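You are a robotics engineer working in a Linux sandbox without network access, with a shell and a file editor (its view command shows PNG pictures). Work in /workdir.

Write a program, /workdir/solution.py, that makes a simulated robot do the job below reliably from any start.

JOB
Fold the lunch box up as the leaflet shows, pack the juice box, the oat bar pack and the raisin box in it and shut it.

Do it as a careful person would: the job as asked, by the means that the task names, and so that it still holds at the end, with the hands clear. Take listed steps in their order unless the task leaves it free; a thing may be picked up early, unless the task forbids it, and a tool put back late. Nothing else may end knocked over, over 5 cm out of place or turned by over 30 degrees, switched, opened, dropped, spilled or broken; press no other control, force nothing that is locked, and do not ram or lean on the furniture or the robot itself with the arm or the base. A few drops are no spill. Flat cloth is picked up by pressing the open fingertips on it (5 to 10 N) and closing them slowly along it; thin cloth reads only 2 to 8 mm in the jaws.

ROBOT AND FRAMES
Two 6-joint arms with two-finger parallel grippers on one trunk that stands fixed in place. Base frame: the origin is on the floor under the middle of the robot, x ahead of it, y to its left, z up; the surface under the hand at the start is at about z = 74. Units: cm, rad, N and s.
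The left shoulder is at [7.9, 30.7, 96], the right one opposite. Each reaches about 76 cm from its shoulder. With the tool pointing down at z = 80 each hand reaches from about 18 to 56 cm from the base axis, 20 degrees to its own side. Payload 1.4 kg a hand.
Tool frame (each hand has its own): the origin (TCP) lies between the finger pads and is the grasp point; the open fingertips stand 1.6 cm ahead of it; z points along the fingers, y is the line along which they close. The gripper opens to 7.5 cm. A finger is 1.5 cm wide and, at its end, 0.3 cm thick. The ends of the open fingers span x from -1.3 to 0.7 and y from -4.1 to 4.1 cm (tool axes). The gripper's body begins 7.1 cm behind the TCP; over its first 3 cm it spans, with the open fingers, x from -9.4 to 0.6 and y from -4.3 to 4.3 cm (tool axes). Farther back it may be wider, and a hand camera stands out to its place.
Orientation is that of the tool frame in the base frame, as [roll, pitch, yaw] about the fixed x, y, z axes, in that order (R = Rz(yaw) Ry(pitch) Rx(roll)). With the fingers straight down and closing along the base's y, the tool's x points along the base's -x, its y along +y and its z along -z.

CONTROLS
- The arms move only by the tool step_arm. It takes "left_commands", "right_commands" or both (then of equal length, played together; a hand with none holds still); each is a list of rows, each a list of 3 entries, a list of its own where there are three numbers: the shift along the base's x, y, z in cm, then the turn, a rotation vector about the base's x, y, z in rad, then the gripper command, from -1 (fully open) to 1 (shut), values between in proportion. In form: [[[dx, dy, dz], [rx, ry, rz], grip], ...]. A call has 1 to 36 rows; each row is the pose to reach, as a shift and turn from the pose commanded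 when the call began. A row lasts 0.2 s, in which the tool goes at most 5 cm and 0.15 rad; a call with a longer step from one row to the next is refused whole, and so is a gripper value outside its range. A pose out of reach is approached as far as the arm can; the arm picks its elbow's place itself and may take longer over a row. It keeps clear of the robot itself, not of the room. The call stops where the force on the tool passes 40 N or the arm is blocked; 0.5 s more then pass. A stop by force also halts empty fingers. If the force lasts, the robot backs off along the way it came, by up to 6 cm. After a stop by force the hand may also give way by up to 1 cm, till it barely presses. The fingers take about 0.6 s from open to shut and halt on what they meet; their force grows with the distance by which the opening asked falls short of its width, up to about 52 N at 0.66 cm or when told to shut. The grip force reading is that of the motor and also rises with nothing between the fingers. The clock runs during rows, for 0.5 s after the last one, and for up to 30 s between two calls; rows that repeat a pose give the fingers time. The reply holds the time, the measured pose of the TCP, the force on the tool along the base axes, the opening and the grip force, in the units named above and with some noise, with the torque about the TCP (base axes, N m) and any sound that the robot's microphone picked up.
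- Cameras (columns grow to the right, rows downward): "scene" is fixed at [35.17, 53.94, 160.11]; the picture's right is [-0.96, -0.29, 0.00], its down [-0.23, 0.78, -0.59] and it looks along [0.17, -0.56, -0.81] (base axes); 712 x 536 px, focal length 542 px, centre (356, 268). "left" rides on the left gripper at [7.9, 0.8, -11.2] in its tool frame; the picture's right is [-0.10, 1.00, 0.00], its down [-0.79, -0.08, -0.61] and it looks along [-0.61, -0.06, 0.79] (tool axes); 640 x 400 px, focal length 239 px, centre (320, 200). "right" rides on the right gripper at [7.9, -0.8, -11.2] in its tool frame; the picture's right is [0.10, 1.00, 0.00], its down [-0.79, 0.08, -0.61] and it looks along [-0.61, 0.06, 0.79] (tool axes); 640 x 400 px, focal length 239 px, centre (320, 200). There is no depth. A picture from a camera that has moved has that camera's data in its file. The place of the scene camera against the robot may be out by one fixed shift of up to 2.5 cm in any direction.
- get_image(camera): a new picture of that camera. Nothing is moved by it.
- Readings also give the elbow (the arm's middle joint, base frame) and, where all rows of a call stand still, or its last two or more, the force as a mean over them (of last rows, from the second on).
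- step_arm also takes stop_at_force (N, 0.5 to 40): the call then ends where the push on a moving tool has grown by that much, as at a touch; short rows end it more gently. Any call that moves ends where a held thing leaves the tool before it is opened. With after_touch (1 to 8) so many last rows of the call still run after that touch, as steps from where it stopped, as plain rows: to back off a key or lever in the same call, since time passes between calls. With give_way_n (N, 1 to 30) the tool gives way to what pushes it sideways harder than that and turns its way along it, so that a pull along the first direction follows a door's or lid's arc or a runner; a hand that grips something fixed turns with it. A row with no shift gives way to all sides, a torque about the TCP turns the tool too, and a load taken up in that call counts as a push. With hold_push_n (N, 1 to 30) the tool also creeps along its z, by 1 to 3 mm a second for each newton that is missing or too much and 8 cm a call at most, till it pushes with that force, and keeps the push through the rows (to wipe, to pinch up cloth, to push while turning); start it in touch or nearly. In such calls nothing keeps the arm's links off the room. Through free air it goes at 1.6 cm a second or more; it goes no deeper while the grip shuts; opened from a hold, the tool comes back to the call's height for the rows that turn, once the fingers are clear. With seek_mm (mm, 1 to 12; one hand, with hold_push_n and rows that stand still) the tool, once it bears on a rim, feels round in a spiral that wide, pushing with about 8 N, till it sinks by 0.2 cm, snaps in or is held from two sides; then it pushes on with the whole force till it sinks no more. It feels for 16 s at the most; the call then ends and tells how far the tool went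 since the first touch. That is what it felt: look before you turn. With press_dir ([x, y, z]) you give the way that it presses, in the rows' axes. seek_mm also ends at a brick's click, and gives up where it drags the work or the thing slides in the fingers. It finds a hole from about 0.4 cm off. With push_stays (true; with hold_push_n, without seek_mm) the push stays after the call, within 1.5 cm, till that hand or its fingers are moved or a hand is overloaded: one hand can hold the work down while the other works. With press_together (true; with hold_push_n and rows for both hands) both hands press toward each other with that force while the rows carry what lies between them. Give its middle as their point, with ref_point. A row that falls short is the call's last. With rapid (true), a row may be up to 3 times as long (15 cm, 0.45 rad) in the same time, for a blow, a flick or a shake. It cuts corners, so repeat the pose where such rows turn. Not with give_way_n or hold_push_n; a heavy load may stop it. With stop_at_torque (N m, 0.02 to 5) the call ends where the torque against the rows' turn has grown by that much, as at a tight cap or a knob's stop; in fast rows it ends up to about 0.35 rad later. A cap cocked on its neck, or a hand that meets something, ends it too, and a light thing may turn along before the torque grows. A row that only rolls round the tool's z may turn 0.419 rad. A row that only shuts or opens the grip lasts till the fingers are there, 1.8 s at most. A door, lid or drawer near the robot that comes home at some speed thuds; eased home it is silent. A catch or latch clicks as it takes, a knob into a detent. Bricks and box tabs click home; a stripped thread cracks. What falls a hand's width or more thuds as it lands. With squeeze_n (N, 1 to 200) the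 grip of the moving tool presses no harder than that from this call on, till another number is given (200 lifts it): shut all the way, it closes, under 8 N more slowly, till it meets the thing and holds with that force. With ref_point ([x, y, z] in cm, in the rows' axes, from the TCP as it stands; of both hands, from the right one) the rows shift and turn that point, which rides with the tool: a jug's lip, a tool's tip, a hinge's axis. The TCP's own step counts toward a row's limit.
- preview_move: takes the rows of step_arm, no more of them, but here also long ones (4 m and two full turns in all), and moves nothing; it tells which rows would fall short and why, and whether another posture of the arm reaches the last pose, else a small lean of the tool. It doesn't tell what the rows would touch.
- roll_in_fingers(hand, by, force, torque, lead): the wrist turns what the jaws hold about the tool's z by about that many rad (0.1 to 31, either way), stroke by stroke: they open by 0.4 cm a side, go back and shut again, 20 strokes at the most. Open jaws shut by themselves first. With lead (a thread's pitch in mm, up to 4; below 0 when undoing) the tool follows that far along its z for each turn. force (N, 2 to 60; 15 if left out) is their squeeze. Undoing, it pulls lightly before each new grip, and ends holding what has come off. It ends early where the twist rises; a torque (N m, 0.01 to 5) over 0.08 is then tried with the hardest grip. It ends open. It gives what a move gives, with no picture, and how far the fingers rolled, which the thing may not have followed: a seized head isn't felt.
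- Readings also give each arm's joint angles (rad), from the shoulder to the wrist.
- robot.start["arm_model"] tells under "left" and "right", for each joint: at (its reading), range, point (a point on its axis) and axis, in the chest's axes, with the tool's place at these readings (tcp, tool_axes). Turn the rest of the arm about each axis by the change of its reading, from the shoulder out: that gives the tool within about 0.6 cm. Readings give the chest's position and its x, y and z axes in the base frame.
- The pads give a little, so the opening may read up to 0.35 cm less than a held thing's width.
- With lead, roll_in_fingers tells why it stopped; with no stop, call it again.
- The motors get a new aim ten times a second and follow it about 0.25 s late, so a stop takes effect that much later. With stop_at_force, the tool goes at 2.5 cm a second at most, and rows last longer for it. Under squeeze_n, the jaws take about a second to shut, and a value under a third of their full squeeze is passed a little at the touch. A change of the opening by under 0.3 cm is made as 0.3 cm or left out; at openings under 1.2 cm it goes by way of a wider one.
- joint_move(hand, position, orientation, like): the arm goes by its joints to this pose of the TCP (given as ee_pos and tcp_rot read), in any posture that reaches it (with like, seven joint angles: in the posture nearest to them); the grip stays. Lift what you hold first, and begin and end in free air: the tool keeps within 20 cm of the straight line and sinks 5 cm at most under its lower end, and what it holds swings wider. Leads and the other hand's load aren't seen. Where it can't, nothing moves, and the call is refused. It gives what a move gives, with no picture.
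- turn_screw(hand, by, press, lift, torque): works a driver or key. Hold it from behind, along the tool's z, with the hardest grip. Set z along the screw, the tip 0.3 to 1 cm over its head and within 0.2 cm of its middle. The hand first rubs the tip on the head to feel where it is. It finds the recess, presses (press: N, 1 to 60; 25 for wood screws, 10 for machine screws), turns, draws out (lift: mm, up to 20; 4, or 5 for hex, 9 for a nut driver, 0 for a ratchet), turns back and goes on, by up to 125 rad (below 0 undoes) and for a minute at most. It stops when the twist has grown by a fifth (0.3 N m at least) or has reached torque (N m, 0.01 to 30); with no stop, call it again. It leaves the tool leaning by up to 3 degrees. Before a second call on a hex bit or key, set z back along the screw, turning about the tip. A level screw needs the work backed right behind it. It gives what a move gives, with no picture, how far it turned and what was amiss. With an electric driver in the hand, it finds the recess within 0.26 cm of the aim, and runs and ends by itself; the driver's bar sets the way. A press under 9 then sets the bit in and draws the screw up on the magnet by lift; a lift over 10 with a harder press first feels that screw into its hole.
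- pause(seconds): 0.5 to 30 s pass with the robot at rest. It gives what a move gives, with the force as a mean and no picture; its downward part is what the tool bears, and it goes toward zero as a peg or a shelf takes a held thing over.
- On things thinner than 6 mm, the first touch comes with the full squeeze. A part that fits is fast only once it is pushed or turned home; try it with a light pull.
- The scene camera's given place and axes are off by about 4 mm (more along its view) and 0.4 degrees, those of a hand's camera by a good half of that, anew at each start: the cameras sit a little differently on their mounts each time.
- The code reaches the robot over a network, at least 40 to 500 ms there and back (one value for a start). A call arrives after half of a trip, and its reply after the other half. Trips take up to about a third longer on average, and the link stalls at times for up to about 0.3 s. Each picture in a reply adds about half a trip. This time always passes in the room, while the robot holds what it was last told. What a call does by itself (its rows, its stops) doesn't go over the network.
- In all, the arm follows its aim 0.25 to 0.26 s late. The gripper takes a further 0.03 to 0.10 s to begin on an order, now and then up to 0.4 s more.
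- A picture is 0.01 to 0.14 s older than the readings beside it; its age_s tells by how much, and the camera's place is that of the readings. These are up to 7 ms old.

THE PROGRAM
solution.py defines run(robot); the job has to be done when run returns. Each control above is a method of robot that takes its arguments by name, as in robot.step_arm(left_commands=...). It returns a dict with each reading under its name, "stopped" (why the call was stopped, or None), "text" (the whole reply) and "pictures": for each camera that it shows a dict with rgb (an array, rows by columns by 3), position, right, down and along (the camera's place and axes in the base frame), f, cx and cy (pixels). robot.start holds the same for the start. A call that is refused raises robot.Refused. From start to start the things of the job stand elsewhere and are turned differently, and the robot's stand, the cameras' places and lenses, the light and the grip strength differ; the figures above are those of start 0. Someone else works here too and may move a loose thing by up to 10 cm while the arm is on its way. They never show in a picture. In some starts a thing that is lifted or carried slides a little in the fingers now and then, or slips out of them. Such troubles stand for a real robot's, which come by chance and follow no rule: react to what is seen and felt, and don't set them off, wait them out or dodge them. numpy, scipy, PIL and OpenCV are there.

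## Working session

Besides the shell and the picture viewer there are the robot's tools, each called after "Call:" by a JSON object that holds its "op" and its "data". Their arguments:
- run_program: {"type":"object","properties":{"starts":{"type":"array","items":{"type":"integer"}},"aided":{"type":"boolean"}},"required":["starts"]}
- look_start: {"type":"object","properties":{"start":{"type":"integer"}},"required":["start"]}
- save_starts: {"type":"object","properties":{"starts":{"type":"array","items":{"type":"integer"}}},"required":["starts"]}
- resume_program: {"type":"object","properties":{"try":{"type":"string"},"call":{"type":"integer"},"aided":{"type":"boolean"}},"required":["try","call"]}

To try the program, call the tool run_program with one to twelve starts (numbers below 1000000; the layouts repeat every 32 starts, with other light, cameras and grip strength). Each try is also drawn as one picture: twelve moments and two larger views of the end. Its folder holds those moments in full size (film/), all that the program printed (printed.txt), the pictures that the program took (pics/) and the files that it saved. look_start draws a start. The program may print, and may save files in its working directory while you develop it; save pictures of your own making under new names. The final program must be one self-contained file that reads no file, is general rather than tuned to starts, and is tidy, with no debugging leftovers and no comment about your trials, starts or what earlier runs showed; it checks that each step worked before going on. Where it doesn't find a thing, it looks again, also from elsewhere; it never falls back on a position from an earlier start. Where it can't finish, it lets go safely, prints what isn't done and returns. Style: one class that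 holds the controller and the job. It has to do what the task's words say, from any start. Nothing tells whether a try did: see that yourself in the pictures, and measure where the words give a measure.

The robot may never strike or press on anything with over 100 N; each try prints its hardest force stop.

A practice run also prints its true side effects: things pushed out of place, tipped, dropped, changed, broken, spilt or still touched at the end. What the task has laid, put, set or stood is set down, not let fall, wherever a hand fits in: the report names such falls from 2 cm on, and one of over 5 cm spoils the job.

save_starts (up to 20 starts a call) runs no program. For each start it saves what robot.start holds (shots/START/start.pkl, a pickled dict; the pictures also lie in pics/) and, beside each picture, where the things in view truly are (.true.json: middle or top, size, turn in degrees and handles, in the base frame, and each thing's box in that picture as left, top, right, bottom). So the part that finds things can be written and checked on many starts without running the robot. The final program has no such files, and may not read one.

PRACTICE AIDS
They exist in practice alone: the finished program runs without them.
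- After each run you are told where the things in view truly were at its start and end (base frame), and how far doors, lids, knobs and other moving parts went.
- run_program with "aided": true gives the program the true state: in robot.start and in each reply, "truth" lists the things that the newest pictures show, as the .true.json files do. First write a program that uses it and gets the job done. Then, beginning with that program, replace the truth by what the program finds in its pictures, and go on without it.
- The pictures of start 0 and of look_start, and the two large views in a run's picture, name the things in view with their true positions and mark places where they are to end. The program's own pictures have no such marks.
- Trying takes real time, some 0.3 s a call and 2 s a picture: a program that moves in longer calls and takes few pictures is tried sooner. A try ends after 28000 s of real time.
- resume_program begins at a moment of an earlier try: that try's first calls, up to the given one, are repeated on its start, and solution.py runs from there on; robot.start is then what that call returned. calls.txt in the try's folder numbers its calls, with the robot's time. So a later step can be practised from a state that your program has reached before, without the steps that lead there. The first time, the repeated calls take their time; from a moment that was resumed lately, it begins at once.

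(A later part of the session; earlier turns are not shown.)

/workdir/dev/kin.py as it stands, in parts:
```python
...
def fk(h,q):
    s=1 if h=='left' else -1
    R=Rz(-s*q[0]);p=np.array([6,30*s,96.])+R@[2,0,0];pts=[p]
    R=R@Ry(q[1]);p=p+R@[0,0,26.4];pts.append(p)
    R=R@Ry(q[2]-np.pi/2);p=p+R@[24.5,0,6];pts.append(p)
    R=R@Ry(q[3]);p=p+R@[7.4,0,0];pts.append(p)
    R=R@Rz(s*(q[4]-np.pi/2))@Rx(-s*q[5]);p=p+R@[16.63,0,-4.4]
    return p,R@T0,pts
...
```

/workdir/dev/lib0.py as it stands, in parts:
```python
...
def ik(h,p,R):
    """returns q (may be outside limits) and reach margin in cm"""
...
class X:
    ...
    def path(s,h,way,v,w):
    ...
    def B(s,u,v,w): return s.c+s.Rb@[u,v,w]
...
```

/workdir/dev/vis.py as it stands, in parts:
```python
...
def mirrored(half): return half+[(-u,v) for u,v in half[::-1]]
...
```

```bash
cd /workdir && cat dev/vis.py && cat dev/t1.py && cat mont mk
```

```text
import numpy as np, cv2
from scipy.spatial.transform import Rotation as Rot
TABLE=74.0
def mirrored(half): return half+[(-u,v) for u,v in half[::-1]]
def flipped(poly,su,sv): return [(su*u,sv*v) for u,v in poly]
EAR=[(8.8,6.47),(14.7,6.47),(14.7,10.9),(13.85,12.4),(8.8,12.4)]
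WING=[(8.25,13.2),(9.5,13.7),(11,15.2),(12.5,17.3),(13.7,19.9),(13.7,23.3),(8.25,25.4)]
# name: parent, hinge point, outward direction, outline
PANELS={'floor':(None,(0,0),(0,1),mirrored([(8.6,-6.7),(8.6,6.7)]))}
for s,n in((-1,'left'),(1,'right')):
    PANELS[n+' side']=('floor',(8.6*s,0),(s,0),flipped([(8.6,-6.47),(14.8,-6.47),(14.8,6.47),(8.6,6.47)],s,1))
    for t,m in((-1,'front'),(1,'back')):
        PANELS[f'{n} {m} ear']=(n+' side',(0,6.47*t),(0,t),flipped(EAR,s,t))
PANELS['front wall']=('floor',(0,-6.7),(0,-1),mirrored([(8.6,-12.92),(8.6,-6.7)]))
PANELS['wall top']=('front wall',(0,-12.92),(0,-1),mirrored([(8.4,-13.39),(8.4,-12.92)]))
PANELS['inner wall']=('wall top',(0,-13.39),(0,-1),mirrored([(8.2,-19.5),(8.35,-13.39)]))
PANELS['back wall']=('floor',(0,6.7),(0,1),mirrored([(8.6,6.7),(8.6,12.91)]))
PANELS['lid']=('back wall',(0,12.91),(0,1),mirrored([(8.25,12.91),(8.25,25.61)]))
for s,n in((-1,'left'),(1,'right')):
    PANELS[n+' lid wing']=('lid',(8.25*s,0),(s,0),flipped(WING,s,1))
PANELS['lid flap']=('lid',(0,25.61),(0,1),mirrored([(7.85,25.61),(6.7,31.2)]))
NAMES=list(PANELS);IDX={n:i for i,n in enumerate(NAMES)}
def frames(ang):
    R=np.zeros((len(NAMES),3,3));T=np.zeros((len(NAMES),3));R[0]=np.eye(3);T[0,2]=.08
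    for i,(parent,h,o,_) in enumerate(PANELS.values()):
        if parent:
            j=IDX[parent];a=np.radians(ang[i]);K=np.array([[0,0,-o[0]],[0,0,-o[1]],[o[0],o[1],0.]])
            r=np.eye(3)+np.sin(a)*K+(1-np.cos(a))*K@K;h=np.array([*h,0.])
            R[i]=R[j]@r;T[i]=T[j]+R[j]@(h-r@h)
    return R,T
def samples(step=.6):
    out=[];planes=[]
    for i,(n,(parent,h,o,poly)) in enumerate(PANELS.items()):
        P=np.array(poly,float);c=P.mean(0);rows=[]
        hinges=[(IDX[m],np.array(v[1]),np.array(v[2])) for m,v in PANELS.items() if v[0] and(m==n or v[0]==n)]
        for a,b in zip(P,np.roll(P,-1,0)):
            L=np.linalg.norm(b-a);t=(b-a)/L;nn=np.array([-t[1],t[0]]);nn*=np.sign(nn@(c-a));rows.append([*nn,-nn@a])
            on=[k for k,hh,oo in hinges if abs((a-hh)@oo)+abs((b-hh)@oo)<.01]
            if on and on[0]!=i: continue
            m=max(1,int(L/step))
            for f in(np.arange(m)+.5)/m: out.append([i,bool(on),*(a+f*(b-a)),*t,*nn])
        planes.append(np.array(rows))
    for s in(-1,1):
        for u in np.arange(3.2,6.4,.4): out.append([0,2,s*u,-6.25,1,0,0,1])
    return np.array(out),planes
SMP,PLANES=samples()
PI=SMP[:,0].astype(int);KIND=SMP[:,1].astype(int)
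def model_points(ang):
    R,T=frames(ang);r=R[PI][:,:,:2]
    return np.einsum('nij,nj->ni',r,SMP[:,2:4])+T[PI],np.einsum('nij,nj->ni',r,SMP[:,4:6])
def visible(ang,P,eye):
    R,T=frames(ang);ok=(KIND!=1)|(np.abs(ang[PI])>30);D=np.linalg.norm(P-eye,axis=1)
    for i,pl in enumerate(PLANES):
        e=R[i].T@(eye-T[i]);p=(P-T[i])@R[i]
        t=e[2]/(e[2]-p[:,2]+1e-9);x=e[:2]+t[:,None]*(p[:,:2]-e[:2])
        ok&=~((t>0)&((1-t)*D>.35)&((x@pl[:,:2].T+pl[:,2]).min(1)>-.03)&(PI!=i))
    return ok
def project(cam,eye,axes,P):
    q=(P-eye)@axes;z=np.maximum(q[...,2:],1.)
    return q[...,:2]/z*cam['f']+[cam['cx']-.5,cam['cy']-.5]
def fields(rgb):
    im=cv2.GaussianBlur(rgb.astype(np.float32),(0,0),.7);L=np.log(im+10)
    lum=L.mean(2);warm=L[...,0]-L[...,2]
    a=np.zeros_like(lum);b=a.copy()
    for ch,w in((lum,1.),(warm,.6)):
        gx=cv2.Scharr(ch,-1,1,0)*w/32;gy=cv2.Scharr(ch,-1,0,1)*w/32
        a+=gx*gx-gy*gy;b+=2*gx*gy
    F=cv2.GaussianBlur(np.dstack([a,b]),(0,0),1.0);E=np.linalg.norm(F,axis=2)+1e-12
    return F/E[...,None],np.sqrt(E),lum,warm
def look(M,xy):
    return cv2.remap(M,xy[...,0].astype(np.float32),xy[...,1].astype(np.float32),cv2.INTER_LINEAR,borderValue=0)
def fit(cam,pose,pivot,ang,x0,C,free=(),rng=np.random.default_rng(0),dbg=None):
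    """x = [turn about pivot, shift, angles of the free creases]"""
    O,E,lum,warm=fields(cam['rgb']);free=list(free)
    Rb=Rot.from_euler('z',pose[2]).as_matrix();tb=np.array([pose[0],pose[1],TABLE])
    axes0=np.array([cam['right'],cam['down'],cam['along']]).T;eye0=np.array(cam['position'])
    card=(cv2.GaussianBlur(warm,(0,0),1.)>.33).astype(np.uint8)
    dark=((lum<np.log(85))&(np.abs(warm-.08)<.22)).astype(np.uint8);dark=cv2.morphologyEx(dark,cv2.MORPH_OPEN,np.ones((5,5)))
    use=cv2.dilate(card,np.ones((7,7)))*(1-cv2.dilate(dark,np.ones((9,9))))
    S=(E*E/(E*E+.025**2)*use).astype(np.float32)
    def view(x):
        r=Rot.from_rotvec(x[...,:3]).as_matrix()
        return (r@(eye0-pivot)+pivot+x[...,3:6]-tb)@Rb,Rb.T@r@axes0
    def angles(x): a=np.array(ang,float);a[free]=x[6:];return a
    def lines(x,keep=None):
        eye,axes=view(x);P,Tn=model_points(angles(x))
        p=project(cam,eye,axes,P);t=project(cam,eye,axes,P+.3*Tn)-p;ln=np.linalg.norm(t,axis=1)+1e-9
        if keep is None:
            h,w=S.shape;keep=visible(angles(x),P,eye)&(p[:,0]>2)&(p[:,1]>2)&(p[:,0]<w-3)&(p[:,1]<h-3)&(ln>.25)
        return p[keep],(t/ln[:,None])[keep][:,::-1]*[1,-1],keep
    def jac(x,p,n,keep):
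        return np.array([((lines(x+d,keep)[0]-p)*n).sum(1)/1e-3 for d in np.eye(len(x))*1e-3]).T
    x=np.array(x0,float);W=np.linalg.inv(C)
    # coarse: sampling on the blurred orientation field
    Cc=C.copy()
    for blur in(7,5,4,3,2):
        p,n,keep=lines(x)
        if len(p)<20: return None
        J=jac(x,p,n,keep);F=cv2.GaussianBlur(O*S[...,None],(0,0),blur)*(blur/2)
        ks=np.arange(-60,61);prof=(look(F,p[:,None]+ks[None,:,None]*n[:,None])*np.c_[n[:,0]**2-n[:,1]**2,2*n[:,0]*n[:,1]][:,None]).sum(2)
        m=np.zeros(len(x))
        for it in range(3):
            d=rng.multivariate_normal(m,Cc,1500);k=np.clip(np.rint(d@J.T).astype(int)+60,0,120)
            e=x+d-x0;sc=prof[np.arange(len(p)),k].sum(1)-1.0*np.einsum('ni,ij,nj->n',e,W,e)
            top=d[np.argsort(-sc)[:100]];m=top[:30].mean(0);Cc=.8*np.cov(top.T)+.25*Cc
        x=x+m
    for reach in(5,4,3,2.5,2,2):
        p,n,keep=lines(x)
        if len(p)<20: return None
        J=jac(x,p,n,keep);ks=np.arange(-8,8.1,.5);xy=p[:,None]+ks[None,:,None]*n[:,None]
        al=np.clip((look(O,xy)*np.c_[n[:,0]**2-n[:,1]**2,2*n[:,0]*n[:,1]][:,None]).sum(2),0,1)**3
        e=look(E,xy);peak=(e>=np.roll(e,1,1))&(e>np.roll(e,-1,1));peak[:,[0,-1]]=False
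        sc=look(S,xy)*al*peak*np.exp(-.5*(ks/reach)**2);k=sc.argmax(1);i=np.arange(len(p));w0=sc[i,k]
        l,c,r=e[i,k-1],e[i,k],e[i,(k+1)%len(ks)];res=ks[k]+.25*np.clip((l-r)/np.minimum(l-2*c+r,-1e-9),-1,1)
        d=np.zeros(len(x))
        for it in range(4):
            w=w0/(1+((res-J@d)/(reach/2.5))**2)/2.5**2
            H=J.T@(J*w[:,None]);d=np.linalg.solve(H+W,J.T@(w*res)-W@(x-x0))
        x=x+d;good=(w0>.3)&(np.abs(res-J@d)<1.6)
    seen=look(1-cv2.dilate(dark,np.ones((9,9))),p[None])[0]>0
    if dbg is not None:
        im=cv2.resize(cam['rgb'],None,fx=dbg,fy=dbg)
        for q,g,s in zip(lines(x,keep)[0],good,seen): cv2.circle(im,tuple(np.rint((q+.5)*dbg-.5).astype(int)),1,(0,255,0) if g else(255,0,0) if s else (0,0,255),-1)
    else: im=None
    return dict(x=x,H=H,good=good.sum(),seen=seen.sum(),rms=np.sqrt(np.mean((res-J@d)[good]**2)),im=im,view=view(x),res=res-J@d,keep=keep,ok=good)
import pickle,sys,time;sys.path.insert(0,'dev')
from vis import *
np.set_printoptions(precision=2,suppress=True,linewidth=200)
poses=pickle.load(open('dev/poses.pkl','rb'));ims=[];out={}
for s in[6,22]:
  L=pickle.load(open(f'runs/012_start{s}/log.pkl','rb'));out[s]=[]
  for e in L:
    if e['kind']!='pic':continue
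    c=e['cam'];pv=np.array(e['r'][c+'_ee_pos']) if c!='scene' else np.array(e['pic']['position'])
    C=np.diag([.05]*3+[.6]*3)**2 if c!='scene' else np.diag([.007]*3+[1.5]*3)**2
    t=time.time();f=fit(e['pic'],poses[s],pv,np.zeros(15),np.zeros(6),C,dbg=1)
    if f is None: continue
    if s==6:print(c[0],np.degrees(f['x'][:3]).round(1),f['x'][3:],f['good'],f['seen'],round(f['rms'],2),np.array(e['r'].get(c+'_joint angles',[0]*7))[[0,1,3,4,5,6]])
    if c!='scene':ims.append(f['im'])
    out[s].append((e,f))
print(time.time()-t)
pickle.dump(out,open('dev/cal.pkl','wb'))
cv2.imwrite('dev/v.png',np.vstack([np.hstack(ims[i:i+3]) for i in(0,16)])[...,::-1])
#!/usr/bin/env python3
# mont run cols scale items...   items: pic numbers like 15 or 15:x0,y0,x1,y1
import sys,glob,cv2,numpy as np
run=sys.argv[1]
run=sorted(glob.glob('/workdir/runs/*'),key=lambda p:int(p.split('/')[-1].split('_')[0]))[int(run)] if run.startswith('-') else glob.glob(f'/workdir/runs/{int(run):03d}_*')[0]
cols=int(sys.argv[2]);sc=float(sys.argv[3]);ims=[]
items=sys.argv[4:] or [p.split('/')[-1][:-4] for p in sorted(glob.glob(run+'/pics/*.png')) if not p.split('/')[-1].startswith('000')]
for it in items:
    n,_,crop=it.partition(':')
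    f=(glob.glob(f'{run}/pics/{int(n):03d}_*.png') if n.isdigit() else glob.glob(f'{run}/pics/{n}.png')+glob.glob(f'{run}/{n}*.png')+glob.glob(f'{run}/{n}*.jpg'))[0]
    im=cv2.imread(f)
    if crop: a,b,c,d=map(int,crop.split(','));im=im[b:d,a:c]
    im=cv2.resize(im,None,fx=sc,fy=sc,interpolation=cv2.INTER_CUBIC if sc>1 else cv2.INTER_AREA)
    cv2.putText(im,f.split('/')[-1][:-4],(4,16),0,.55,(0,255,255),1,cv2.LINE_AA);ims.append(im)
h=max(i.shape[0] for i in ims);w=max(i.shape[1] for i in ims)
W=np.zeros((h*((len(ims)+cols-1)//cols),w*cols,3),np.uint8)
for k,i in enumerate(ims): W[k//cols*h:k//cols*h+i.shape[0],k%cols*w:k%cols*w+i.shape[1]]=i
cv2.imwrite('/workdir/dev/v.png',W)
#!/bin/bash
cat /workdir/dev/lib0.py /workdir/dev/$1.py > /workdir/solution.py
```

View /workdir/start0/pics/000_scene.png

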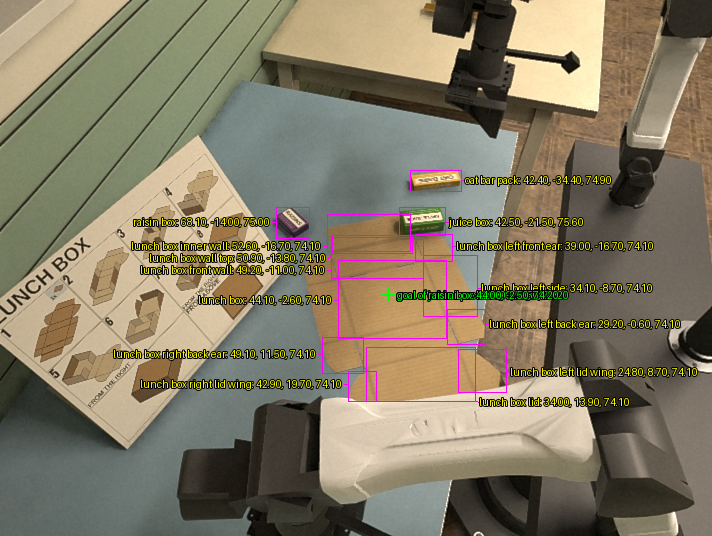

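```bash
cd /workdir && cat dev/e4.py && echo ------- && cat dev/e5.py && cat dev/stiff.py && ls runs/011_start6 runs/011_start6/pics | head -40
```

```text
import cv2
def run(robot):
    x=X(robot);out=[]
    def shot(ax):
        d=x.pic('right');p,R=x.meas('left');S=22
        a,z=np.meshgrid(np.arange(-13,13,1/S),np.arange(-24,4,1/S))
        P=p+a[...,None]*R[:,ax]+z[...,None]*R[:,2]-d['position']
        if ax==1:P=P-2*R[:,0]
        w=P@d['along'];im=cv2.remap(d['rgb'],(d['cx']+d['f']*(P@d['right'])/w-.5).astype('f'),(d['cy']+d['f']*(P@d['down'])/w-.5).astype('f'),cv2.INTER_CUBIC)
        im=((im/255.)**.55*255).astype(np.uint8)
        for k in range(-12,13,2):
            for j in range(-22,4,2): cv2.circle(im,((k+13)*S,(j+24)*S),3 if k==0 or j==0 else 1,(255,0,0),-1)
        out.append(im)
    Rr=tool(90,90,66)
    x.go(left=[([34,8,82],tool(0),1)],right=[([32,-25,95],Rr,-1),([37,-9,91],Rr,-1)]);shot(0)
    x.go(left=[([37,10,82],tool(-90),1)]);shot(1)
    x.go(left=[([37,10,82],tool(-90),-1)]);shot(1)
    Image.fromarray(np.hstack(out)).save('fing.png')
-------
def run(robot):
    x=X(robot);x.frame();rng=np.random.default_rng(1)
    home={'left':([25,38,98],tool(0)),'right':([25,-38,98],tool(0))}
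    x.go(left=[home['left']],right=[home['right']]);x.pic('scene')
    for h,sg in(('left',1),('right',-1)):
        n=0
        while n<14:
            p=np.array([rng.uniform(30,52),rng.uniform(-6,24),rng.uniform(82,90)])
            az=np.degrees(np.arctan2(p[1]-30*sg,p[0]-6))
            R=tool(az+rng.uniform(-100,100),az+rng.uniform(-90,90),rng.uniform(0,30))
            q,m=ik(h,p,R)
            if m<1 or (q<LO+.1).any() or (q>HI-.1).any() or (p+R@[9,0,-11])[0]<24: continue
            p0,R0=x.cmd[h];q0=ik(h,p0,R0)[0]
            x.go(**{h:[fk(h,q0+(q-q0)*t)[:2]+(-1 if n%2 else 1,) for t in np.linspace(.2,1,5)]});x.pic(h);n+=1
        q0=q;q=ik(h,*home[h])[0]
        x.go(**{h:[fk(h,q0+(q-q0)*t)[:2] for t in np.linspace(.2,1,5)]})
    # stiffness data
    R=tool(-45,-45,15)
    x.go(left=[(tip(x.B(0,0,5),R),R,1)]);x.pic('left')
    for d in([0,0,0],[0,0,-1],[0,0,-2],[0,0,-3],[1,0,-3],[0,1,-3],[-1,0,-3],[0,-1,-3],[0,0,-4]):
        x.go(left=[(tip(x.B(0,0,0),R)+d,R)],v=1)
        if d[2]in(-1,-4) or d[1]:x.pic('left')
    x.go(left=[(tip(x.B(0,0,5),R),R,1)]);x.pic('left')
    x.save()
import pickle,sys;sys.path.insert(0,'dev')
from lib0 import *
def jac(h,q):
    p,R,_=fk(h,q);J=np.zeros((6,6))
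    for i in range(6):
        d=np.zeros(6);d[i]=1e-4;p1,R1,_=fk(h,q+d);J[:3,i]=(p1-p)/1e-2;J[3:,i]=Rot.from_matrix(R1@R.T).as_rotvec()/1e-4
    return J
for run in['012_start6','012_start22']:
  L=pickle.load(open(f'runs/{run}/log.pkl','rb'));A=[];B=[]
  for e in L:
    if e['kind']!='move':continue
    h='left';r=e['r'];q=np.array(r[h+'_joint angles'])[[0,1,3,4,5,6]];qc=ik(h,*e['cmd'][h])[0]
    tau=-jac(h,q).T@np.r_[r[h+'_wrist_force'],r[h+'_wrist_torque']];A.append(qc-q);B.append(tau)
  A=np.array(A);B=np.array(B)
  print(np.hstack([np.degrees(A),B])[-10:]);print('K',(A*B).sum(0)/(A*A).sum(0),'free dq std deg',np.degrees(A[:15]).std(0))
runs/011_start6:
calls.txt
film
film.png
fing.png
pics
printed.txt
solution.py

runs/011_start6/pics:
000_left.json
000_left.png
000_right.json
000_right.png
000_scene.json
000_scene.png
002_right.json
002_right.png
005_right.json
005_right.png
007_right.json
007_right.png
```

```bash
cd /workdir && python3 - <<'E'
import json,glob
for s in [0,6]:
    d=json.load(open(glob.glob(f'shots/{s}/pics/*scene.true.json')[0]))
    for t in (d if isinstance(d,list) else d.get('things',d)): print(t)
    break
E
ls runs/003_start6/pics runs/004_start6/pics
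```

```text
{'name': 'lunch box', 'centre': [44.1, -2.6, 74.1], 'size': [17.2, 13.4, 0.2], 'yaw': 31.0, 'tilt': 0, 'foot_top_z': [74.0, 74.2], 'box': [338, 260, 446, 338]}
{'name': 'juice box', 'centre': [42.5, -21.5, 75.6], 'size': [8.5, 4.2, 3.0], 'yaw': 26.0, 'tilt': 2, 'foot_top_z': [74.0, 77.2], 'box': [399, 207, 445, 235]}
{'name': 'lunch box inside', 'top': [44.0, -2.5, 74.2], 'size': [14.6, 10.1], 'yaw': 31.0}
{'name': 'oat bar pack', 'centre': [42.4, -34.4, 74.9], 'size': [10.5, 3.2, 1.8], 'yaw': 26.0, 'tilt': 0, 'foot_top_z': [74.0, 75.8], 'box': [410, 170, 461, 191]}
{'name': 'raisin box', 'centre': [68.1, -14.0, 75.0], 'size': [6.0, 4.0, 2.0], 'yaw': 148.0, 'tilt': 0, 'foot_top_z': [74.0, 76.0], 'box': [276, 207, 309, 238]}
{'name': 'lunch box left front ear', 'centre': [39.0, -16.7, 74.1], 'handles': [[41.2, -18.0, 74.1]], 'moves': 'turns', 'axis': [-0.85, -0.52, 0.0], 'pivot': [37.4, -14.2, 74.1], 'now': 0.0, 'shut_open': [90.0, 0.0], 'box': [415, 234, 452, 261]}
{'name': 'lunch box lid flap', 'centre': [29.3, 21.6, 74.1], 'handles': [[28.3, 23.3, 74.1]], 'moves': 'turns', 'axis': [0.85, 0.52, 0.0], 'pivot': [30.7, 19.3, 74.1], 'now': -0.0, 'shut_open': [90.0, 0.0]}
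{'name': 'lunch box left side', 'centre': [34.1, -8.7, 74.1], 'moves': 'turns', 'axis': [-0.52, 0.85, 0.0], 'pivot': [36.7, -7.1, 74.1], 'now': 0.0, 'shut_open': [90.0, 0.0], 'box': [423, 255, 477, 316]}
{'name': 'lunch box right lid wing', 'centre': [42.9, 19.7, 74.1], 'handles': [[44.1, 22.3, 74.1]], 'moves': 'turns', 'axis': [0.52, -0.85, 0.0], 'pivot': [41.1, 18.2, 74.1], 'now': 0.0, 'shut_open': [90.0, 0.0], 'box': [348, 371, 376, 401]}
{'name': 'lunch box inner wall', 'centre': [52.6, -16.7, 74.1], 'handles': [[53.8, -18.6, 74.1]], 'moves': 'turns', 'axis': [-0.85, -0.52, 0.0], 'pivot': [51.0, -14.0, 74.1], 'now': 0.0, 'shut_open': [90.0, 0.0], 'box': [327, 214, 410, 251]}
{'name': 'lunch box wall top', 'centre': [50.9, -13.8, 74.1], 'moves': 'turns', 'axis': [-0.85, -0.52, 0.0], 'pivot': [50.8, -13.6, 74.1], 'now': 0.0, 'shut_open': [90.0, 0.0], 'box': [332, 235, 412, 253]}
{'name': 'lunch box front wall', 'centre': [49.2, -11.0, 74.1], 'moves': 'turns', 'axis': [-0.85, -0.52, 0.0], 'pivot': [47.6, -8.3, 74.1], 'now': -0.0, 'shut_open': [90.0, 0.0], 'box': [331, 237, 423, 278]}
{'name': 'lunch box lid', 'centre': [34.0, 13.9, 74.1], 'moves': 'turns', 'axis': [0.85, 0.52, 0.0], 'pivot': [37.4, 8.4, 74.1], 'now': -0.0, 'shut_open': [90.0, 0.0], 'box': [366, 347, 475, 401]}
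{'name': 'lunch box left back ear', 'centre': [29.2, -0.6, 74.1], 'handles': [[29.1, 1.9, 74.1]], 'moves': 'turns', 'axis': [0.85, 0.52, 0.0], 'pivot': [30.7, -3.2, 74.1], 'now': 0.0, 'shut_open': [90.0, 0.0], 'box': [447, 309, 485, 344]}
{'name': 'lunch box right back ear', 'centre': [49.1, 11.5, 74.1], 'handles': [[47.6, 13.2, 74.1]], 'moves': 'turns', 'axis': [0.85, 0.52, 0.0], 'pivot': [50.7, 9.0, 74.1], 'now': 0.0, 'shut_open': [90.0, 0.0], 'box': [322, 337, 363, 373]}
{'name': 'lunch box left lid wing', 'centre': [24.8, 8.7, 74.1], 'handles': [[22.0, 8.8, 74.1]], 'moves': 'turns', 'axis': [-0.52, 0.85, 0.0], 'pivot': [27.0, 9.6, 74.1], 'now': 0.0, 'shut_open': [90.0, 0.0], 'box': [458, 349, 506, 392]}
runs/003_start6/pics:
000_left.json
000_left.png
000_right.json
000_right.png
000_scene.json
000_scene.png

runs/004_start6/pics:
000_left.json
000_left.png
000_right.json
000_right.png
000_scene.json
000_scene.png
002_left.json
002_left.png
```

```bash
cd /workdir && ls runs/005_start6/pics runs/010_start6/pics runs/009_start17/pics; cat dev/e3.py; cat runs/010_start6/printed.txt | head -40
```

```text
runs/005_start6/pics:
000_left.json
000_left.png
000_right.json
000_right.png
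000_scene.json
000_scene.png
002_left.json
002_left.png
004_left.json
004_left.png
016_left.json
016_left.png
017_scene.json
017_scene.png
020_left.json
020_left.png
023_left.json
023_left.png
025_left.json
025_left.png
026_scene.json
026_scene.png

runs/009_start17/pics:
040_left.json
040_left.png
041_left.json
041_left.png
044_left.json
044_left.png
047_left.json
047_left.png
049_left.json
049_left.png
052_left.json
052_left.png
055_left.json
055_left.png
058_left.json
058_left.png
061_left.json
061_left.png
064_left.json
064_left.png
067_left.json
067_left.png
068_scene.json
068_scene.png
071_left.json
071_left.png

runs/010_start6/pics:
000_left.json
000_left.png
000_right.json
000_right.png
000_scene.json
000_scene.png
002_right.json
002_right.png
003_left.json
003_left.png
006_right.json
006_right.png
007_left.json
007_left.png
009_right.json
009_right.png
011_right.json
011_right.png
def run(robot):
    x=X(robot);x.ang('left');x.frame()
    Rl=x.tl(-90)
    def arc(a,r=4.8): return [(tip(x.B(8.6+r*np.cos(rad(b))+.3*np.sin(rad(b)),0,r*np.sin(rad(b))-.3),Rl),) for b in list(range(90,a,6))+[a]]
    def back(a): return arc(a)[::-1]+[(tip(x.B(13,0,4.5),Rl),)]
    x.go(left=[(tip(x.B(13,0,4.5),Rl),Rl,1)]+arc(145),v=1);x.st('left');x.ang('left')
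    robot.pause(seconds=20);x.ang('left')
    x.go(left=back(145),v=1);x.ang('left','after hold')
    for a in(160,172,190):
        x.go(left=arc(a),v=1);x.st('left');x.ang('left')
        x.go(left=back(a),v=1);x.ang('left')
    x.ang()
    robot.pause(seconds=30);x.ang('left')
 l cmd [32.  6. 90.] err [-0.25  0.31  0.07] rot [-0.2  0.1 -0.1] F [-0.8, 1.6, -0.1] w 7.49
 r cmd [ 34. -11.  93.] err [0.26 0.18 0.14] rot [ 0.2 -0.3 -0.1] F [-0.7, 0.1, 1.5] w 0.0
 l cmd [32.  6. 90.] err [ 0.08  0.17 -0.11] rot [0.2 0.2 0.4] F [-0.5, 0.8, -0.1] w 0.0
 l cmd [32.  6. 90.] err [ 0.02  0.1  -0.12] rot [0.2 0.2 0.2] F [1.2, -0.8, -0.5] w 7.49
 l cmd [32.  6. 90.] err [-0.08 -0.05  0.09] rot [-0.1 -0.2 -0.4] F [-3.9, 3.0, -0.9] w 7.49
```

```bash
cd /workdir && ./mont 5 2 1.4 2 4 && python3 -c "
import cv2;print(cv2.imread('dev/v.png').shape)"
```

```text
(560, 1792, 3)
```

View /workdir/dev/v.png

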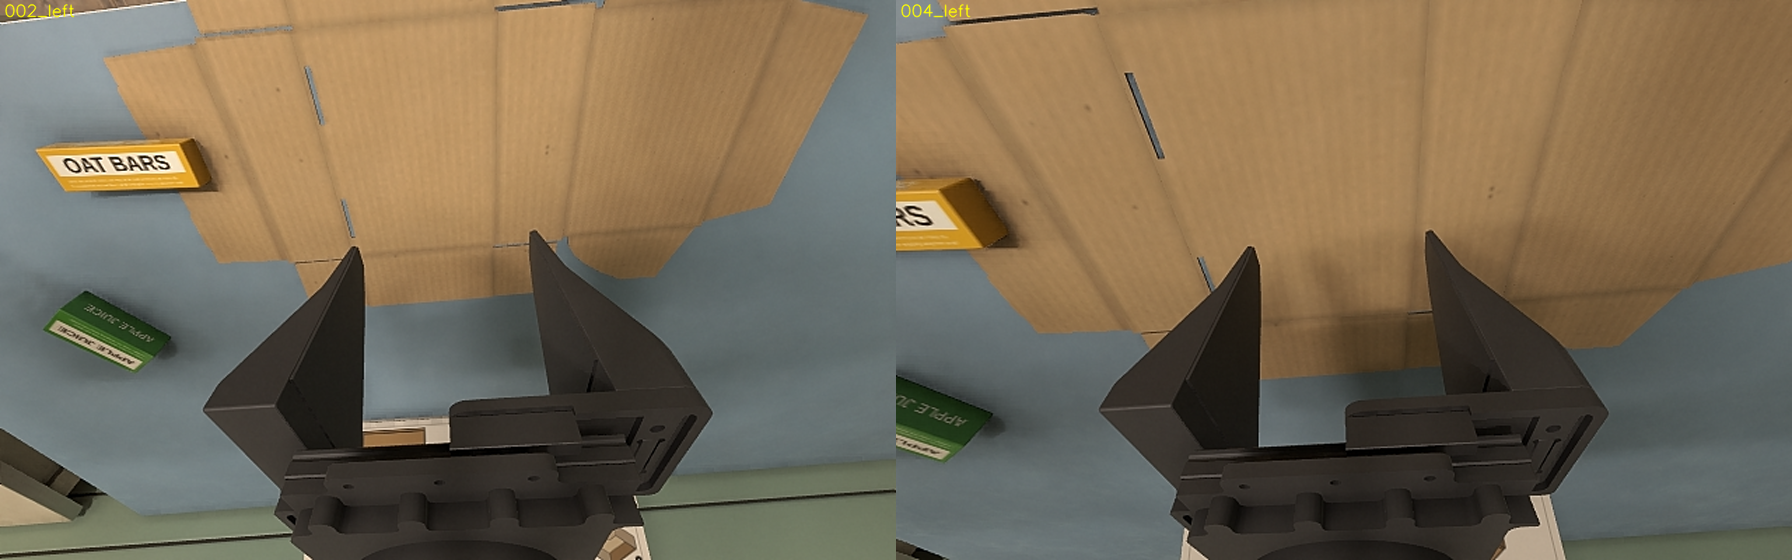

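```bash
cd /workdir && python3 - <<'E'
s=open('dev/vis.py').read()
s=s.replace("EAR=[(8.8,6.47),(14.7,6.47),(14.7,10.9),(13.85,12.4),(8.8,12.4)]","EAR=[(8.8,6.47),(14.68,6.47),(14.68,10.45),(13.7,12.4),(8.8,12.4)]")
s=s.replace("WING=[(8.25,13.2),(9.5,13.7),(11,15.2),(12.5,17.3),(13.7,19.9),(13.7,23.3),(8.25,25.4)]","WING=[(8.25,13.3),(9.4,13.6),(11.01,15),(12.48,17),(13.77,19.7),(13.77,23.2),(8.25,25.3)]")
s=s.replace("mirrored([(8.2,-19.5),(8.35,-13.39)])","mirrored([(8.14,-19.52),(8.38,-13.39)])").replace("mirrored([(7.85,25.61),(6.7,31.2)])","mirrored([(7.88,25.61),(6.65,31.2)])")
open('dev/vis.py','w').write(s)
E
python3 dev/t1.py | tail -32
cat > dev/t3.py <<'E'
import pickle,sys;sys.path.insert(0,'dev')
from kin import *
from scipy.optimize import least_squares
np.set_printoptions(precision=2,suppress=True,linewidth=200)
out=pickle.load(open('dev/cal.pkl','rb'))
def jac(h,q):
    p,R,_=fk(h,q);J=np.zeros((6,6))
    for i in range(6):
        d=np.zeros(6);d[i]=1e-5;p1,R1,_=fk(h,q+d);J[3:,i]=(p1-p)/1e-5;J[:3,i]=Rot.from_matrix(R1@R.T).as_rotvec()/1e-5
    return J
def grav(h,q):
    # rough gravity torques from point masses
    def U(q):
        p,R,pts=fk(h,q);return (1.2*(pts[0][2]+pts[1][2])/2+1.0*(pts[1][2]+pts[2][2])/2+.45*pts[2][2]+.4*pts[3][2]+.8*(p+R@[-3.4,0,-11])[2])*.0981
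    return np.array([(U(q+d)-U(q))/1e-5 for d in np.eye(6)*1e-5])
for s in out:
  for h in('left','right'):
    D=[(e,f) for e,f in out[s] if e['cam']==h][:14]
    for mode in(0,1):
      A=[];b=[];Js=[]
      for e,f in D:
        q=np.array(e['r'][h+'_joint angles'])[[0,1,3,4,5,6]];J=jac(h,q);p,R,_=fk(h,q);c=R@[7.9,0,-11.2]
        K=np.array([[0,-c[2],c[1]],[c[2],0,-c[0]],[-c[1],c[0],0]])
        M=np.block([[R,np.zeros((3,3))],[K@R,R]])
        G=np.hstack([J,M,-J*grav(h,q)*mode,np.r_[np.zeros((3,3)),np.eye(3)]]);L=np.linalg.cholesky(f['H']+1e-6*np.eye(6)).T
        A.append(L@G);b.append(L@f['x']);Js.append(G)
      pr=np.diag(1/np.array([.05]*6+[.005]*3+[.2]*3+[.02]*6+[.05]*3))
      x=np.linalg.lstsq(np.vstack(A+[pr]),np.r_[np.concatenate(b),np.zeros(21)],rcond=None)[0]
      res=np.array([f['x']-G@x for (e,f),G in zip(D,Js)])
      print(s,h,mode,'off',np.degrees(x[:6]),'cam',np.degrees(x[6:9]),x[9:12],'sag',np.degrees(x[12:18]),x[18:]);print('    res',np.degrees(res[:,:3]).std(0),res[:,3:].std(0))
E
python3 dev/t3.py
```

```text
l [3.1 0.8 0.9] [ 0.23  0.56 -0.84] 113 144 0.62 [ 0.86  0.25  2.02  0.36  1.58 -0.68]
l [1.5 2.2 0.3] [-0.2   0.12 -0.46] 152 162 0.48 [ 0.21  0.75  1.26  0.91  1.11 -0.82]
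l [ 1.8  1.8 -0.1] [-0.11  0.98 -0.65] 111 124 0.62 [0.72 0.56 1.59 0.54 1.72 0.91]
l [2.5 0.6 0.5] [ 0.54  0.79 -0.59] 132 163 0.52 [ 0.96  0.1   2.37  0.34  1.85 -1.29]
l [3.  1.3 0.8] [-0.25  0.39 -0.6 ] 95 109 0.65 [0.65 0.59 1.44 0.72 1.59 0.02]
l [ 0.8  2.5 -0. ] [-0.25  0.09 -0.42] 177 199 0.39 [0.09 0.19 2.14 0.68 1.18 0.71]
l [2.7 0.5 0.4] [ 0.    0.77 -0.69] 131 149 0.52 [0.85 0.91 0.92 1.23 1.69 0.74]
l [ 1.3  1.9 -0. ] [-0.31  0.36 -0.52] 164 178 0.51 [0.29 0.28 1.97 0.84 1.33 1.37]
l [2.1 1.  0.3] [ 0.2   0.38 -0.53] 104 116 0.6 [ 0.68  0.63  1.58  0.56  1.88 -1.52]
l [1.4 1.6 0. ] [-0.13  0.12 -0.21] 163 196 0.53 [ 0.33  0.73  1.25  1.08  1.67 -0.78]
l [2.3 0.6 0.5] [ 0.15  0.89 -0.42] 110 133 0.61 [ 0.7   0.77  1.26  0.94  1.43 -1.67]
r [-4.3  1.2  2.2] [ 0.51 -1.04 -1.51] 115 145 0.46 [ 1.05  0.94  0.95  1.04  1.48 -0.74]
r [-3.6  1.5  3.8] [-0.27 -0.92 -0.72] 53 66 0.66 [0.6  0.98 0.95 0.92 1.84 1.45]
r [-2.8  2.4  2.5] [ 0.32 -0.68 -1.06] 159 180 0.52 [0.55 0.9  1.06 0.99 1.45 0.23]
r [-5.5  1.2  2.2] [ 0.64 -1.05 -1.73] 149 190 0.51 [ 1.07  0.54  1.84  0.31  1.81 -1.07]
r [-6.   1.7  1.3] [ 0.38 -0.56 -1.41] 101 131 0.54 [0.87 1.11 0.64 0.92 1.73 0.63]
r [-3.1  1.8  2.4] [ 0.53 -0.8  -1.08] 226 269 0.55 [0.72 0.61 1.52 0.85 1.3  0.28]
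r [-4.2  1.7  2.2] [ 0.65 -1.02 -1.21] 112 136 0.49 [ 1.03  1.04  0.85  1.2   1.61 -0.68]
r [-4.1  1.9  2.4] [ 0.61 -0.97 -1.1 ] 101 158 0.53 [ 0.99  0.84  1.26  0.96  1.67 -0.29]
r [-3.5  1.8  2.6] [ 0.23 -0.53 -0.77] 171 197 0.6 [ 0.78  0.71  1.28  1.14  1.57 -0.48]
r [-4.3  1.7  2.3] [ 0.36 -0.99 -1.1 ] 163 190 0.52 [ 0.99  0.87  1.07  1.19  1.58 -1.25]
r [-3.4  2.4  2.5] [-0.2  -0.72 -0.91] 166 200 0.55 [ 0.6   0.86  1.21  0.95  1.46 -1.55]
r [-4.4  1.8  2.5] [ 0.24 -0.94 -1.22] 132 176 0.49 [ 1.02  0.79  1.27  1.04  1.58 -1.22]
r [-4.4  1.1  2.4] [ 0.52 -0.97 -1.34] 154 180 0.59 [0.96 0.89 0.99 0.97 1.65 0.01]
r [-4.2  2.   2.6] [-0.14 -0.59 -1.33] 154 211 0.71 [ 0.74  0.68  1.44  0.74  1.45 -1.49]
l [2.  1.4 0.4] [-0.02  0.71 -0.5 ] 130 189 0.58 [ 0.55  0.47  1.96  0.46  1.51 -0.22]
l [2.  1.4 0.4] [ 0.07  0.7  -0.39] 98 144 0.59 [ 0.55  0.59  2.    0.29  1.51 -0.22]
l [1.9 1.5 0.1] [-0.01  0.51 -0.22] 95 147 0.52 [ 0.54  0.59  2.01  0.28  1.49 -0.23]
l [2.  1.2 0.4] [ 0.13  0.89 -0.22] 86 137 0.51 [ 0.57  0.61  1.97  0.33  1.54 -0.21]
l [2.  1.2 0.1] [-0.02  0.62 -0.15] 85 141 0.48 [ 0.56  0.61  1.97  0.32  1.54 -0.21]
l [2.1 1.4 0.2] [-0.1   0.59 -0.55] 120 175 0.52 [ 0.56  0.48  1.96  0.45  1.52 -0.22]
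0.3164966106414795
6 left 0 off [-0.05  0.5  -0.31  2.28  0.51  0.16] cam [-0.2  -0.02 -0.01] [0.11 0.03 0.17] sag [ 0.  0. -0. -0. -0. -0.] [ 0.63 -0.03 -0.08]
    res [0.36 0.27 0.27] [0.1  0.2  0.13]
6 left 1 off [-0.14  1.55 -1.85  2.48  0.53  0.05] cam [-0.26 -0.   -0.01] [0.14 0.02 0.26] sag [-0.   -0.08  0.19  0.43 -0.24  0.59] [ 0.44 -0.05 -0.01]
    res [0.34 0.26 0.25] [0.08 0.23 0.13]
6 right 0 off [-0.83  1.86 -0.51  2.89  0.28 -3.21] cam [-0.28  0.03 -0.09] [-0.41  0.12  0.05] sag [0. 0. 0. 0. 0. 0.] [ 0.66  0.21 -0.  ]
    res [0.36 0.47 0.49] [0.2  0.27 0.31]
6 right 1 off [-0.6   2.74  0.49  3.93  0.62 -3.  ] cam [-0.38 -0.31 -0.06] [-0.27  0.07  0.39] sag [ 0.   -0.03 -0.5   1.24 -1.52 -1.31] [0.52 0.05 0.02]
    res [0.44 0.42 0.52] [0.16 0.29 0.29]
22 left 0 off [-0.19  0.48 -0.33  2.93  0.76 -1.03] cam [ 0.02 -0.15  0.12] [ 0.19 -0.25  0.1 ] sag [ 0. -0.  0.  0.  0. -0.] [ 0.76  0.02 -0.1 ]
    res [0.39 0.47 0.4 ] [0.14 0.18 0.17]
22 left 1 off [-0.32  1.9  -2.42  3.34  0.87 -1.14] cam [-0.04 -0.11  0.13] [ 0.25 -0.26  0.3 ] sag [-0.   -0.11  0.22  0.91  0.01  0.35] [ 0.47 -0.04  0.  ]
    res [0.48 0.43 0.38] [0.12 0.23 0.16]
22 right 0 off [ 1.34  0.15  0.54 -3.83  1.13  1.97] cam [ 0.44 -0.28 -0.08] [ 0.26  0.22 -0.53] sag [ 0.  0.  0.  0.  0. -0.] [-0.64 -0.14 -0.05]
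    res [0.78 0.61 0.45] [0.16 0.3  0.14]
22 right 1 off [ 1.28 -3.22  0.88 -4.87  1.14  1.87] cam [ 0.19  0.18 -0.06] [ 0.08  0.17 -0.11] sag [-0.    0.13  0.36  0.38  2.85  1.18] [-0.51 -0.02 -0.07]
    res [0.67 0.58 0.38] [0.14 0.29 0.14]
```

```bash
cd /workdir && cat > dev/t3.py <<'E'
import pickle,sys;sys.path.insert(0,'dev')
from kin import *
np.set_printoptions(precision=2,suppress=True,linewidth=200)
out=pickle.load(open('dev/cal.pkl','rb'))
def jac(h,q):
    p,R,_=fk(h,q);J=np.zeros((6,6))
    for i in range(6):
        d=np.zeros(6);d[i]=1e-5;p1,R1,_=fk(h,q+d);J[3:,i]=(p1-p)/1e-5;J[:3,i]=Rot.from_matrix(R1@R.T).as_rotvec()/1e-5
    return J
def grav(h,q):
    def U(q):
        p,R,pts=fk(h,q);return (1.2*(pts[0][2]+pts[1][2])/2+1.0*(pts[1][2]+pts[2][2])/2+.45*pts[2][2]+.4*pts[3][2]+.8*(p+R@[-1.5,0,-11])[2])*.0981
    return np.array([(U(q+d)-U(q))/1e-5 for d in np.eye(6)*1e-5])
for s in out:
  for h in('left','right'):
    D=[(e,f) for e,f in out[s] if e['cam']==h][:14]
    for mode in(0,1,2,3):
      A=[];b=[];Js=[];qp=None
      for e,f in D:
        q=np.array(e['r'][h+'_joint angles'])[[0,1,3,4,5,6]];J=jac(h,q);p,R,_=fk(h,q);c=R@[7.9,0,-11.2]
        K=np.array([[0,-c[2],c[1]],[c[2],0,-c[0]],[-c[1],c[0],0]])
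        M=np.block([[R,np.zeros((3,3))],[K@R,R]]);g=grav(h,q)
        ex=[0*g,-g,-np.tanh(g/.03),-np.sign(q-qp) if qp is not None else 0*g][mode];qp=q
        G=np.hstack([J,M,J*ex,np.r_[np.zeros((3,3)),np.eye(3)]]);L=np.linalg.cholesky(f['H']*6+1e-6*np.eye(6)).T
        A.append(L@G);b.append(L@f['x']);Js.append(G)
      pr=np.diag(1/np.array([.05]*6+[.005]*3+[.2]*3+[.02]*6+[1]*3))
      AA=np.vstack(A+[pr]);bb=np.r_[np.concatenate(b),np.zeros(21)];x=np.linalg.lstsq(AA,bb,rcond=None)[0]
      res=np.array([f['x']-G@x for (e,f),G in zip(D,Js)])
      print(s,h,mode,'chi',round(((AA@x-bb)**2).sum()),'off',np.degrees(x[:6]),'cam',np.degrees(x[6:9]),x[9:12],'ex',np.degrees(x[12:18]),x[18:],'res',np.degrees(res[:,:3]).std(0),res[:,3:].std(0))
    sd=np.array([np.sqrt(np.diag(np.linalg.inv(f['H']*6))) for e,f in D]);print('   noise',np.degrees(np.median(sd,0)[:3]),np.median(sd,0)[3:])
E
python3 dev/t3.py
```

```text
6 left 0 chi 800 off [0.25 0.05 0.21 2.39 0.49 0.46] cam [-0.37  0.1   0.01] [ 0.09 -0.03 -0.15] ex [-0.  0.  0.  0. -0.  0.] [ 1.1  -0.04 -0.38] res [0.35 0.27 0.25] [0.09 0.18 0.13]
6 left 1 chi 617 off [ 0.33 -1.6   1.42  2.13  0.48  0.52] cam [-0.34  0.17  0.  ] [ 0.06 -0.02 -0.12] ex [ 0.    0.09 -0.05  0.04  0.48  1.24] [ 1.34 -0.08 -0.52] res [0.41 0.29 0.22] [0.1  0.18 0.12]
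6 left 2 chi 781 off [ 0.24 -0.    0.17  2.45  0.48  0.46] cam [-0.38  0.04  0.01] [ 0.12 -0.04 -0.13] ex [-0.   -0.    0.03  0.   -0.01  0.1 ] [ 1.1  -0.04 -0.41] res [0.38 0.27 0.21] [0.09 0.19 0.13]
6 left 3 chi 485 off [ 0.34 -0.06  0.18  2.42  0.54  0.49] cam [-0.27  0.01 -0.02] [ 0.1   0.03 -0.22] ex [ 0.16 -0.12 -0.08 -0.02  0.05  0.05] [ 1.08 -0.01 -0.55] res [0.38 0.28 0.23] [0.07 0.16 0.14]
   noise [0.18 0.19 0.08] [0.05 0.06 0.06]
6 right 0 chi 1752 off [-0.07  0.91  0.42  3.51 -0.01 -2.5 ] cam [ 0.12  0.02 -0.12] [-0.45  0.22 -0.16] ex [ 0.  0.  0. -0.  0. -0.] [ 1.72  0.21 -0.45] res [0.39 0.58 0.49] [0.2  0.16 0.31]
6 right 1 chi 1388 off [ 0.08 -1.46  2.65  4.43  0.23 -2.37] cam [-0.07  0.15 -0.09] [-0.48  0.15  0.24] ex [ 0.    0.13 -0.5   1.15  0.2  -0.92] [ 1.68  0.15 -0.91] res [0.32 0.56 0.5 ] [0.2  0.2  0.29]
6 right 2 chi 1585 off [-0.01  0.87  0.32  3.4  -0.01 -2.42] cam [ 0.08  0.03 -0.11] [-0.46  0.2   0.06] ex [-0.    0.14  0.05  0.11 -0.   -0.03] [ 1.7   0.1  -0.19] res [0.37 0.59 0.49] [0.21 0.17 0.3 ]
6 right 3 chi 1218 off [-0.02  1.45 -0.23  3.51  0.07 -2.57] cam [ 0.02 -0.02 -0.1 ] [-0.5   0.17 -0.14] ex [ 0.1   0.06  0.04  0.05 -0.05  0.18] [ 1.56 -0.03 -0.34] res [0.4  0.54 0.5 ] [0.18 0.18 0.3 ]
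   noise [0.11 0.18 0.08] [0.05 0.03 0.04]
22 left 0 chi 761 off [ 0.25  0.09  0.17  3.09  0.72 -0.64] cam [-0.19 -0.1   0.15] [ 0.2  -0.32 -0.27] ex [ 0. -0.  0. -0.  0.  0.] [ 1.35  0.05 -0.45] res [0.39 0.45 0.38] [0.12 0.14 0.16]
22 left 1 chi 625 off [ 0.27 -0.87  0.65  2.82  0.72 -0.62] cam [-0.17 -0.07  0.14] [ 0.22 -0.3  -0.09] ex [-0.    0.05  0.02  0.25  0.56  1.51] [ 1.44  0.01 -0.35] res [0.38 0.46 0.36] [0.11 0.15 0.16]
22 left 2 chi 700 off [ 0.22  0.05  0.03  3.26  0.73 -0.64] cam [-0.19 -0.22  0.15] [ 0.25 -0.32 -0.24] ex [-0.    0.01  0.    0.02 -0.05  0.15] [ 1.33  0.04 -0.52] res [0.4  0.47 0.34] [0.12 0.16 0.16]
22 left 3 chi 461 off [ 0.25  0.24 -0.22  3.26  0.77 -0.65] cam [-0.06 -0.23  0.11] [ 0.24 -0.24 -0.3 ] ex [ 0.16 -0.08 -0.06  0.01  0.03  0.07] [ 1.23  0.08 -0.58] res [0.37 0.51 0.35] [0.12 0.13 0.17]
   noise [0.19 0.22 0.09] [0.06 0.06 0.06]
22 right 0 chi 988 off [ 0.49  0.58 -0.89 -3.43  1.49  1.32] cam [ 0.04 -0.13 -0.05] [ 0.25  0.14 -0.53] ex [ 0.  0.  0.  0.  0. -0.] [-1.73  0.06 -0.4 ] res [0.69 0.64 0.41] [0.16 0.23 0.14]
22 right 1 chi 876 off [ 0.61 -1.28  0.25 -2.97  1.65  1.4 ] cam [-0.1  -0.04 -0.03] [ 0.24  0.1  -0.3 ] ex [-0.    0.08 -0.18  0.52  0.52  2.61] [-1.65  0.08 -0.82] res [0.71 0.65 0.37] [0.16 0.22 0.14]
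22 right 2 chi 856 off [ 0.59  0.43 -0.68 -3.52  1.56  1.38] cam [-0.07 -0.12 -0.03] [ 0.29  0.1  -0.38] ex [ 0.    0.07 -0.11  0.07  0.07  0.17] [-1.69  0.02 -0.28] res [0.73 0.67 0.37] [0.17 0.23 0.14]
22 right 3 chi 453 off [ 0.52  0.51 -1.31 -3.19  1.41  1.3 ] cam [ 0.03  0.06 -0.03] [ 0.09  0.11 -0.58] ex [ 0.16 -0.05 -0.08 -0.05  0.04  0.14] [-1.79 -0.2  -0.7 ] res [0.62 0.65 0.38] [0.15 0.19 0.15]
   noise [0.11 0.21 0.09] [0.06 0.04 0.06]
```

```bash
cd /workdir && cat > dev/t4.py <<'E'
import pickle,sys;sys.path.insert(0,'dev')
from lib0 import *
for run in['012_start6','012_start22']:
  L=pickle.load(open(f'runs/{run}/log.pkl','rb'))
  for h in('left','right'):
    A=[];B=[];qp=None
    for e in L:
      if e['kind']!='move':continue
      r=e['r'];q=np.array(r[h+'_joint angles'])[[0,1,3,4,5,6]];qc=ik(h,*e['cmd'][h])[0]
      if qp is not None and np.abs(qc-qp).max()>.15: A.append(qc-q);B.append(np.sign(qc-qp))
      qp=qc
    A=np.degrees(A)[:15];B=np.array(B)[:15]
    c=np.array([np.linalg.lstsq(np.c_[B[:,j],np.ones(len(B))],A[:,j],rcond=None)[0] for j in range(6)])
    print(run,h,'lag',c[:,0],'bias',c[:,1],'res',(A-B*c[:,0]-c[:,1]).std(0))
print(np.hstack([A,B]))
E
python3 dev/t4.py; python3 -c "
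import pickle
d=pickle.load(open('/workdir/shots/0/start.pkl','rb'));print(d.keys());print(d['left_joint angles'],d['left_ee_pos'],d['left_tcp_rot']);print(d['pictures']['left'].keys())"
```

```text
012_start6 left lag [0.2  0.38 0.17 0.16 0.22 0.24] bias [-0.07 -0.01 -0.06 -0.02 -0.01 -0.11] res [0.18 0.16 0.26 0.22 0.12 0.13]
012_start6 right lag [0.15 0.34 0.27 0.19 0.22 0.21] bias [ 0.    0.02 -0.17  0.13  0.01 -0.02] res [0.16 0.28 0.42 0.24 0.16 0.18]
012_start22 left lag [0.16 0.35 0.22 0.19 0.18 0.24] bias [-0.01 -0.04 -0.09  0.08  0.01 -0.07] res [0.11 0.21 0.36 0.29 0.12 0.14]
012_start22 right lag [0.08 0.48 0.48 0.21 0.26 0.14] bias [-0.04  0.14 -0.36  0.11  0.    0.01] res [0.1  0.27 0.37 0.35 0.09 0.12]
[[-0.06  1.14 -1.63  0.85 -0.06 -0.27  1.    1.   -1.   -1.   -1.   -1.  ]
 [-0.04  0.2  -0.14 -0.28  0.22 -0.   -1.    1.    1.   -1.    1.    1.  ]
 [-0.12 -0.42  0.08 -0.1  -0.28 -0.05 -1.   -1.    1.    1.   -1.   -1.  ]
 [ 0.06 -0.38  0.35 -0.33  0.38  0.06  1.   -1.    1.   -1.    1.   -1.  ]
 [-0.17  1.03 -1.34  0.79 -0.25  0.09 -1.    1.   -1.    1.   -1.    1.  ]
 [-0.16 -0.61  0.41 -0.06 -0.22 -0.08 -1.   -1.    1.   -1.   -1.   -1.  ]
 [ 0.02  0.75 -0.76  0.39  0.23 -0.16  1.    1.   -1.    1.    1.   -1.  ]
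 [-0.3  -0.34 -0.08  0.18  0.16  0.25 -1.   -1.    1.   -1.    1.    1.  ]
 [-0.19 -0.18  0.11  0.28 -0.42 -0.4  -1.   -1.    1.    1.   -1.   -1.  ]
 [ 0.12  0.18 -0.1   0.14  0.22 -0.1   1.    1.   -1.    1.    1.   -1.  ]
 [-0.06 -0.42  0.37 -0.51 -0.18 -0.05 -1.   -1.    1.   -1.   -1.   -1.  ]
 [ 0.03 -0.42 -0.06  0.49  0.27  0.09  1.   -1.    1.    1.    1.    1.  ]
 [-0.13  0.43 -0.34 -0.28  0.32  0.24 -1.    1.   -1.   -1.    1.    1.  ]
 [-0.19 -0.3   0.15 -0.34 -0.38 -0.11 -1.   -1.    1.   -1.   -1.   -1.  ]
 [ 0.15 -0.03  0.03  0.27  0.27  0.2  -1.   -1.    1.    1.    1.    1.  ]]
dict_keys(['stopped', 'text', 'time', 'left_ee_pos', 'left_tcp_rot', 'left_wrist_force', 'left_wrist_torque', 'left_gripper_width', 'left_grasp_force', 'left_joint angles', 'left_elbow', 'right_ee_pos', 'right_tcp_rot', 'right_wrist_force', 'right_wrist_torque', 'right_gripper_width', 'right_grasp_force', 'right_joint angles', 'right_elbow', 'chest position', 'chest axes', 'pictures', 'arm_model'])
[-0.349, 0.466, 0.0, 1.384, 1.29, 1.583, -0.347] [38.32, 43.54, 94.56] [3.129, -0.002, -3.14]
dict_keys(['position', 'right', 'down', 'along', 'f', 'cx', 'cy', 'age_s', 'rgb'])
```

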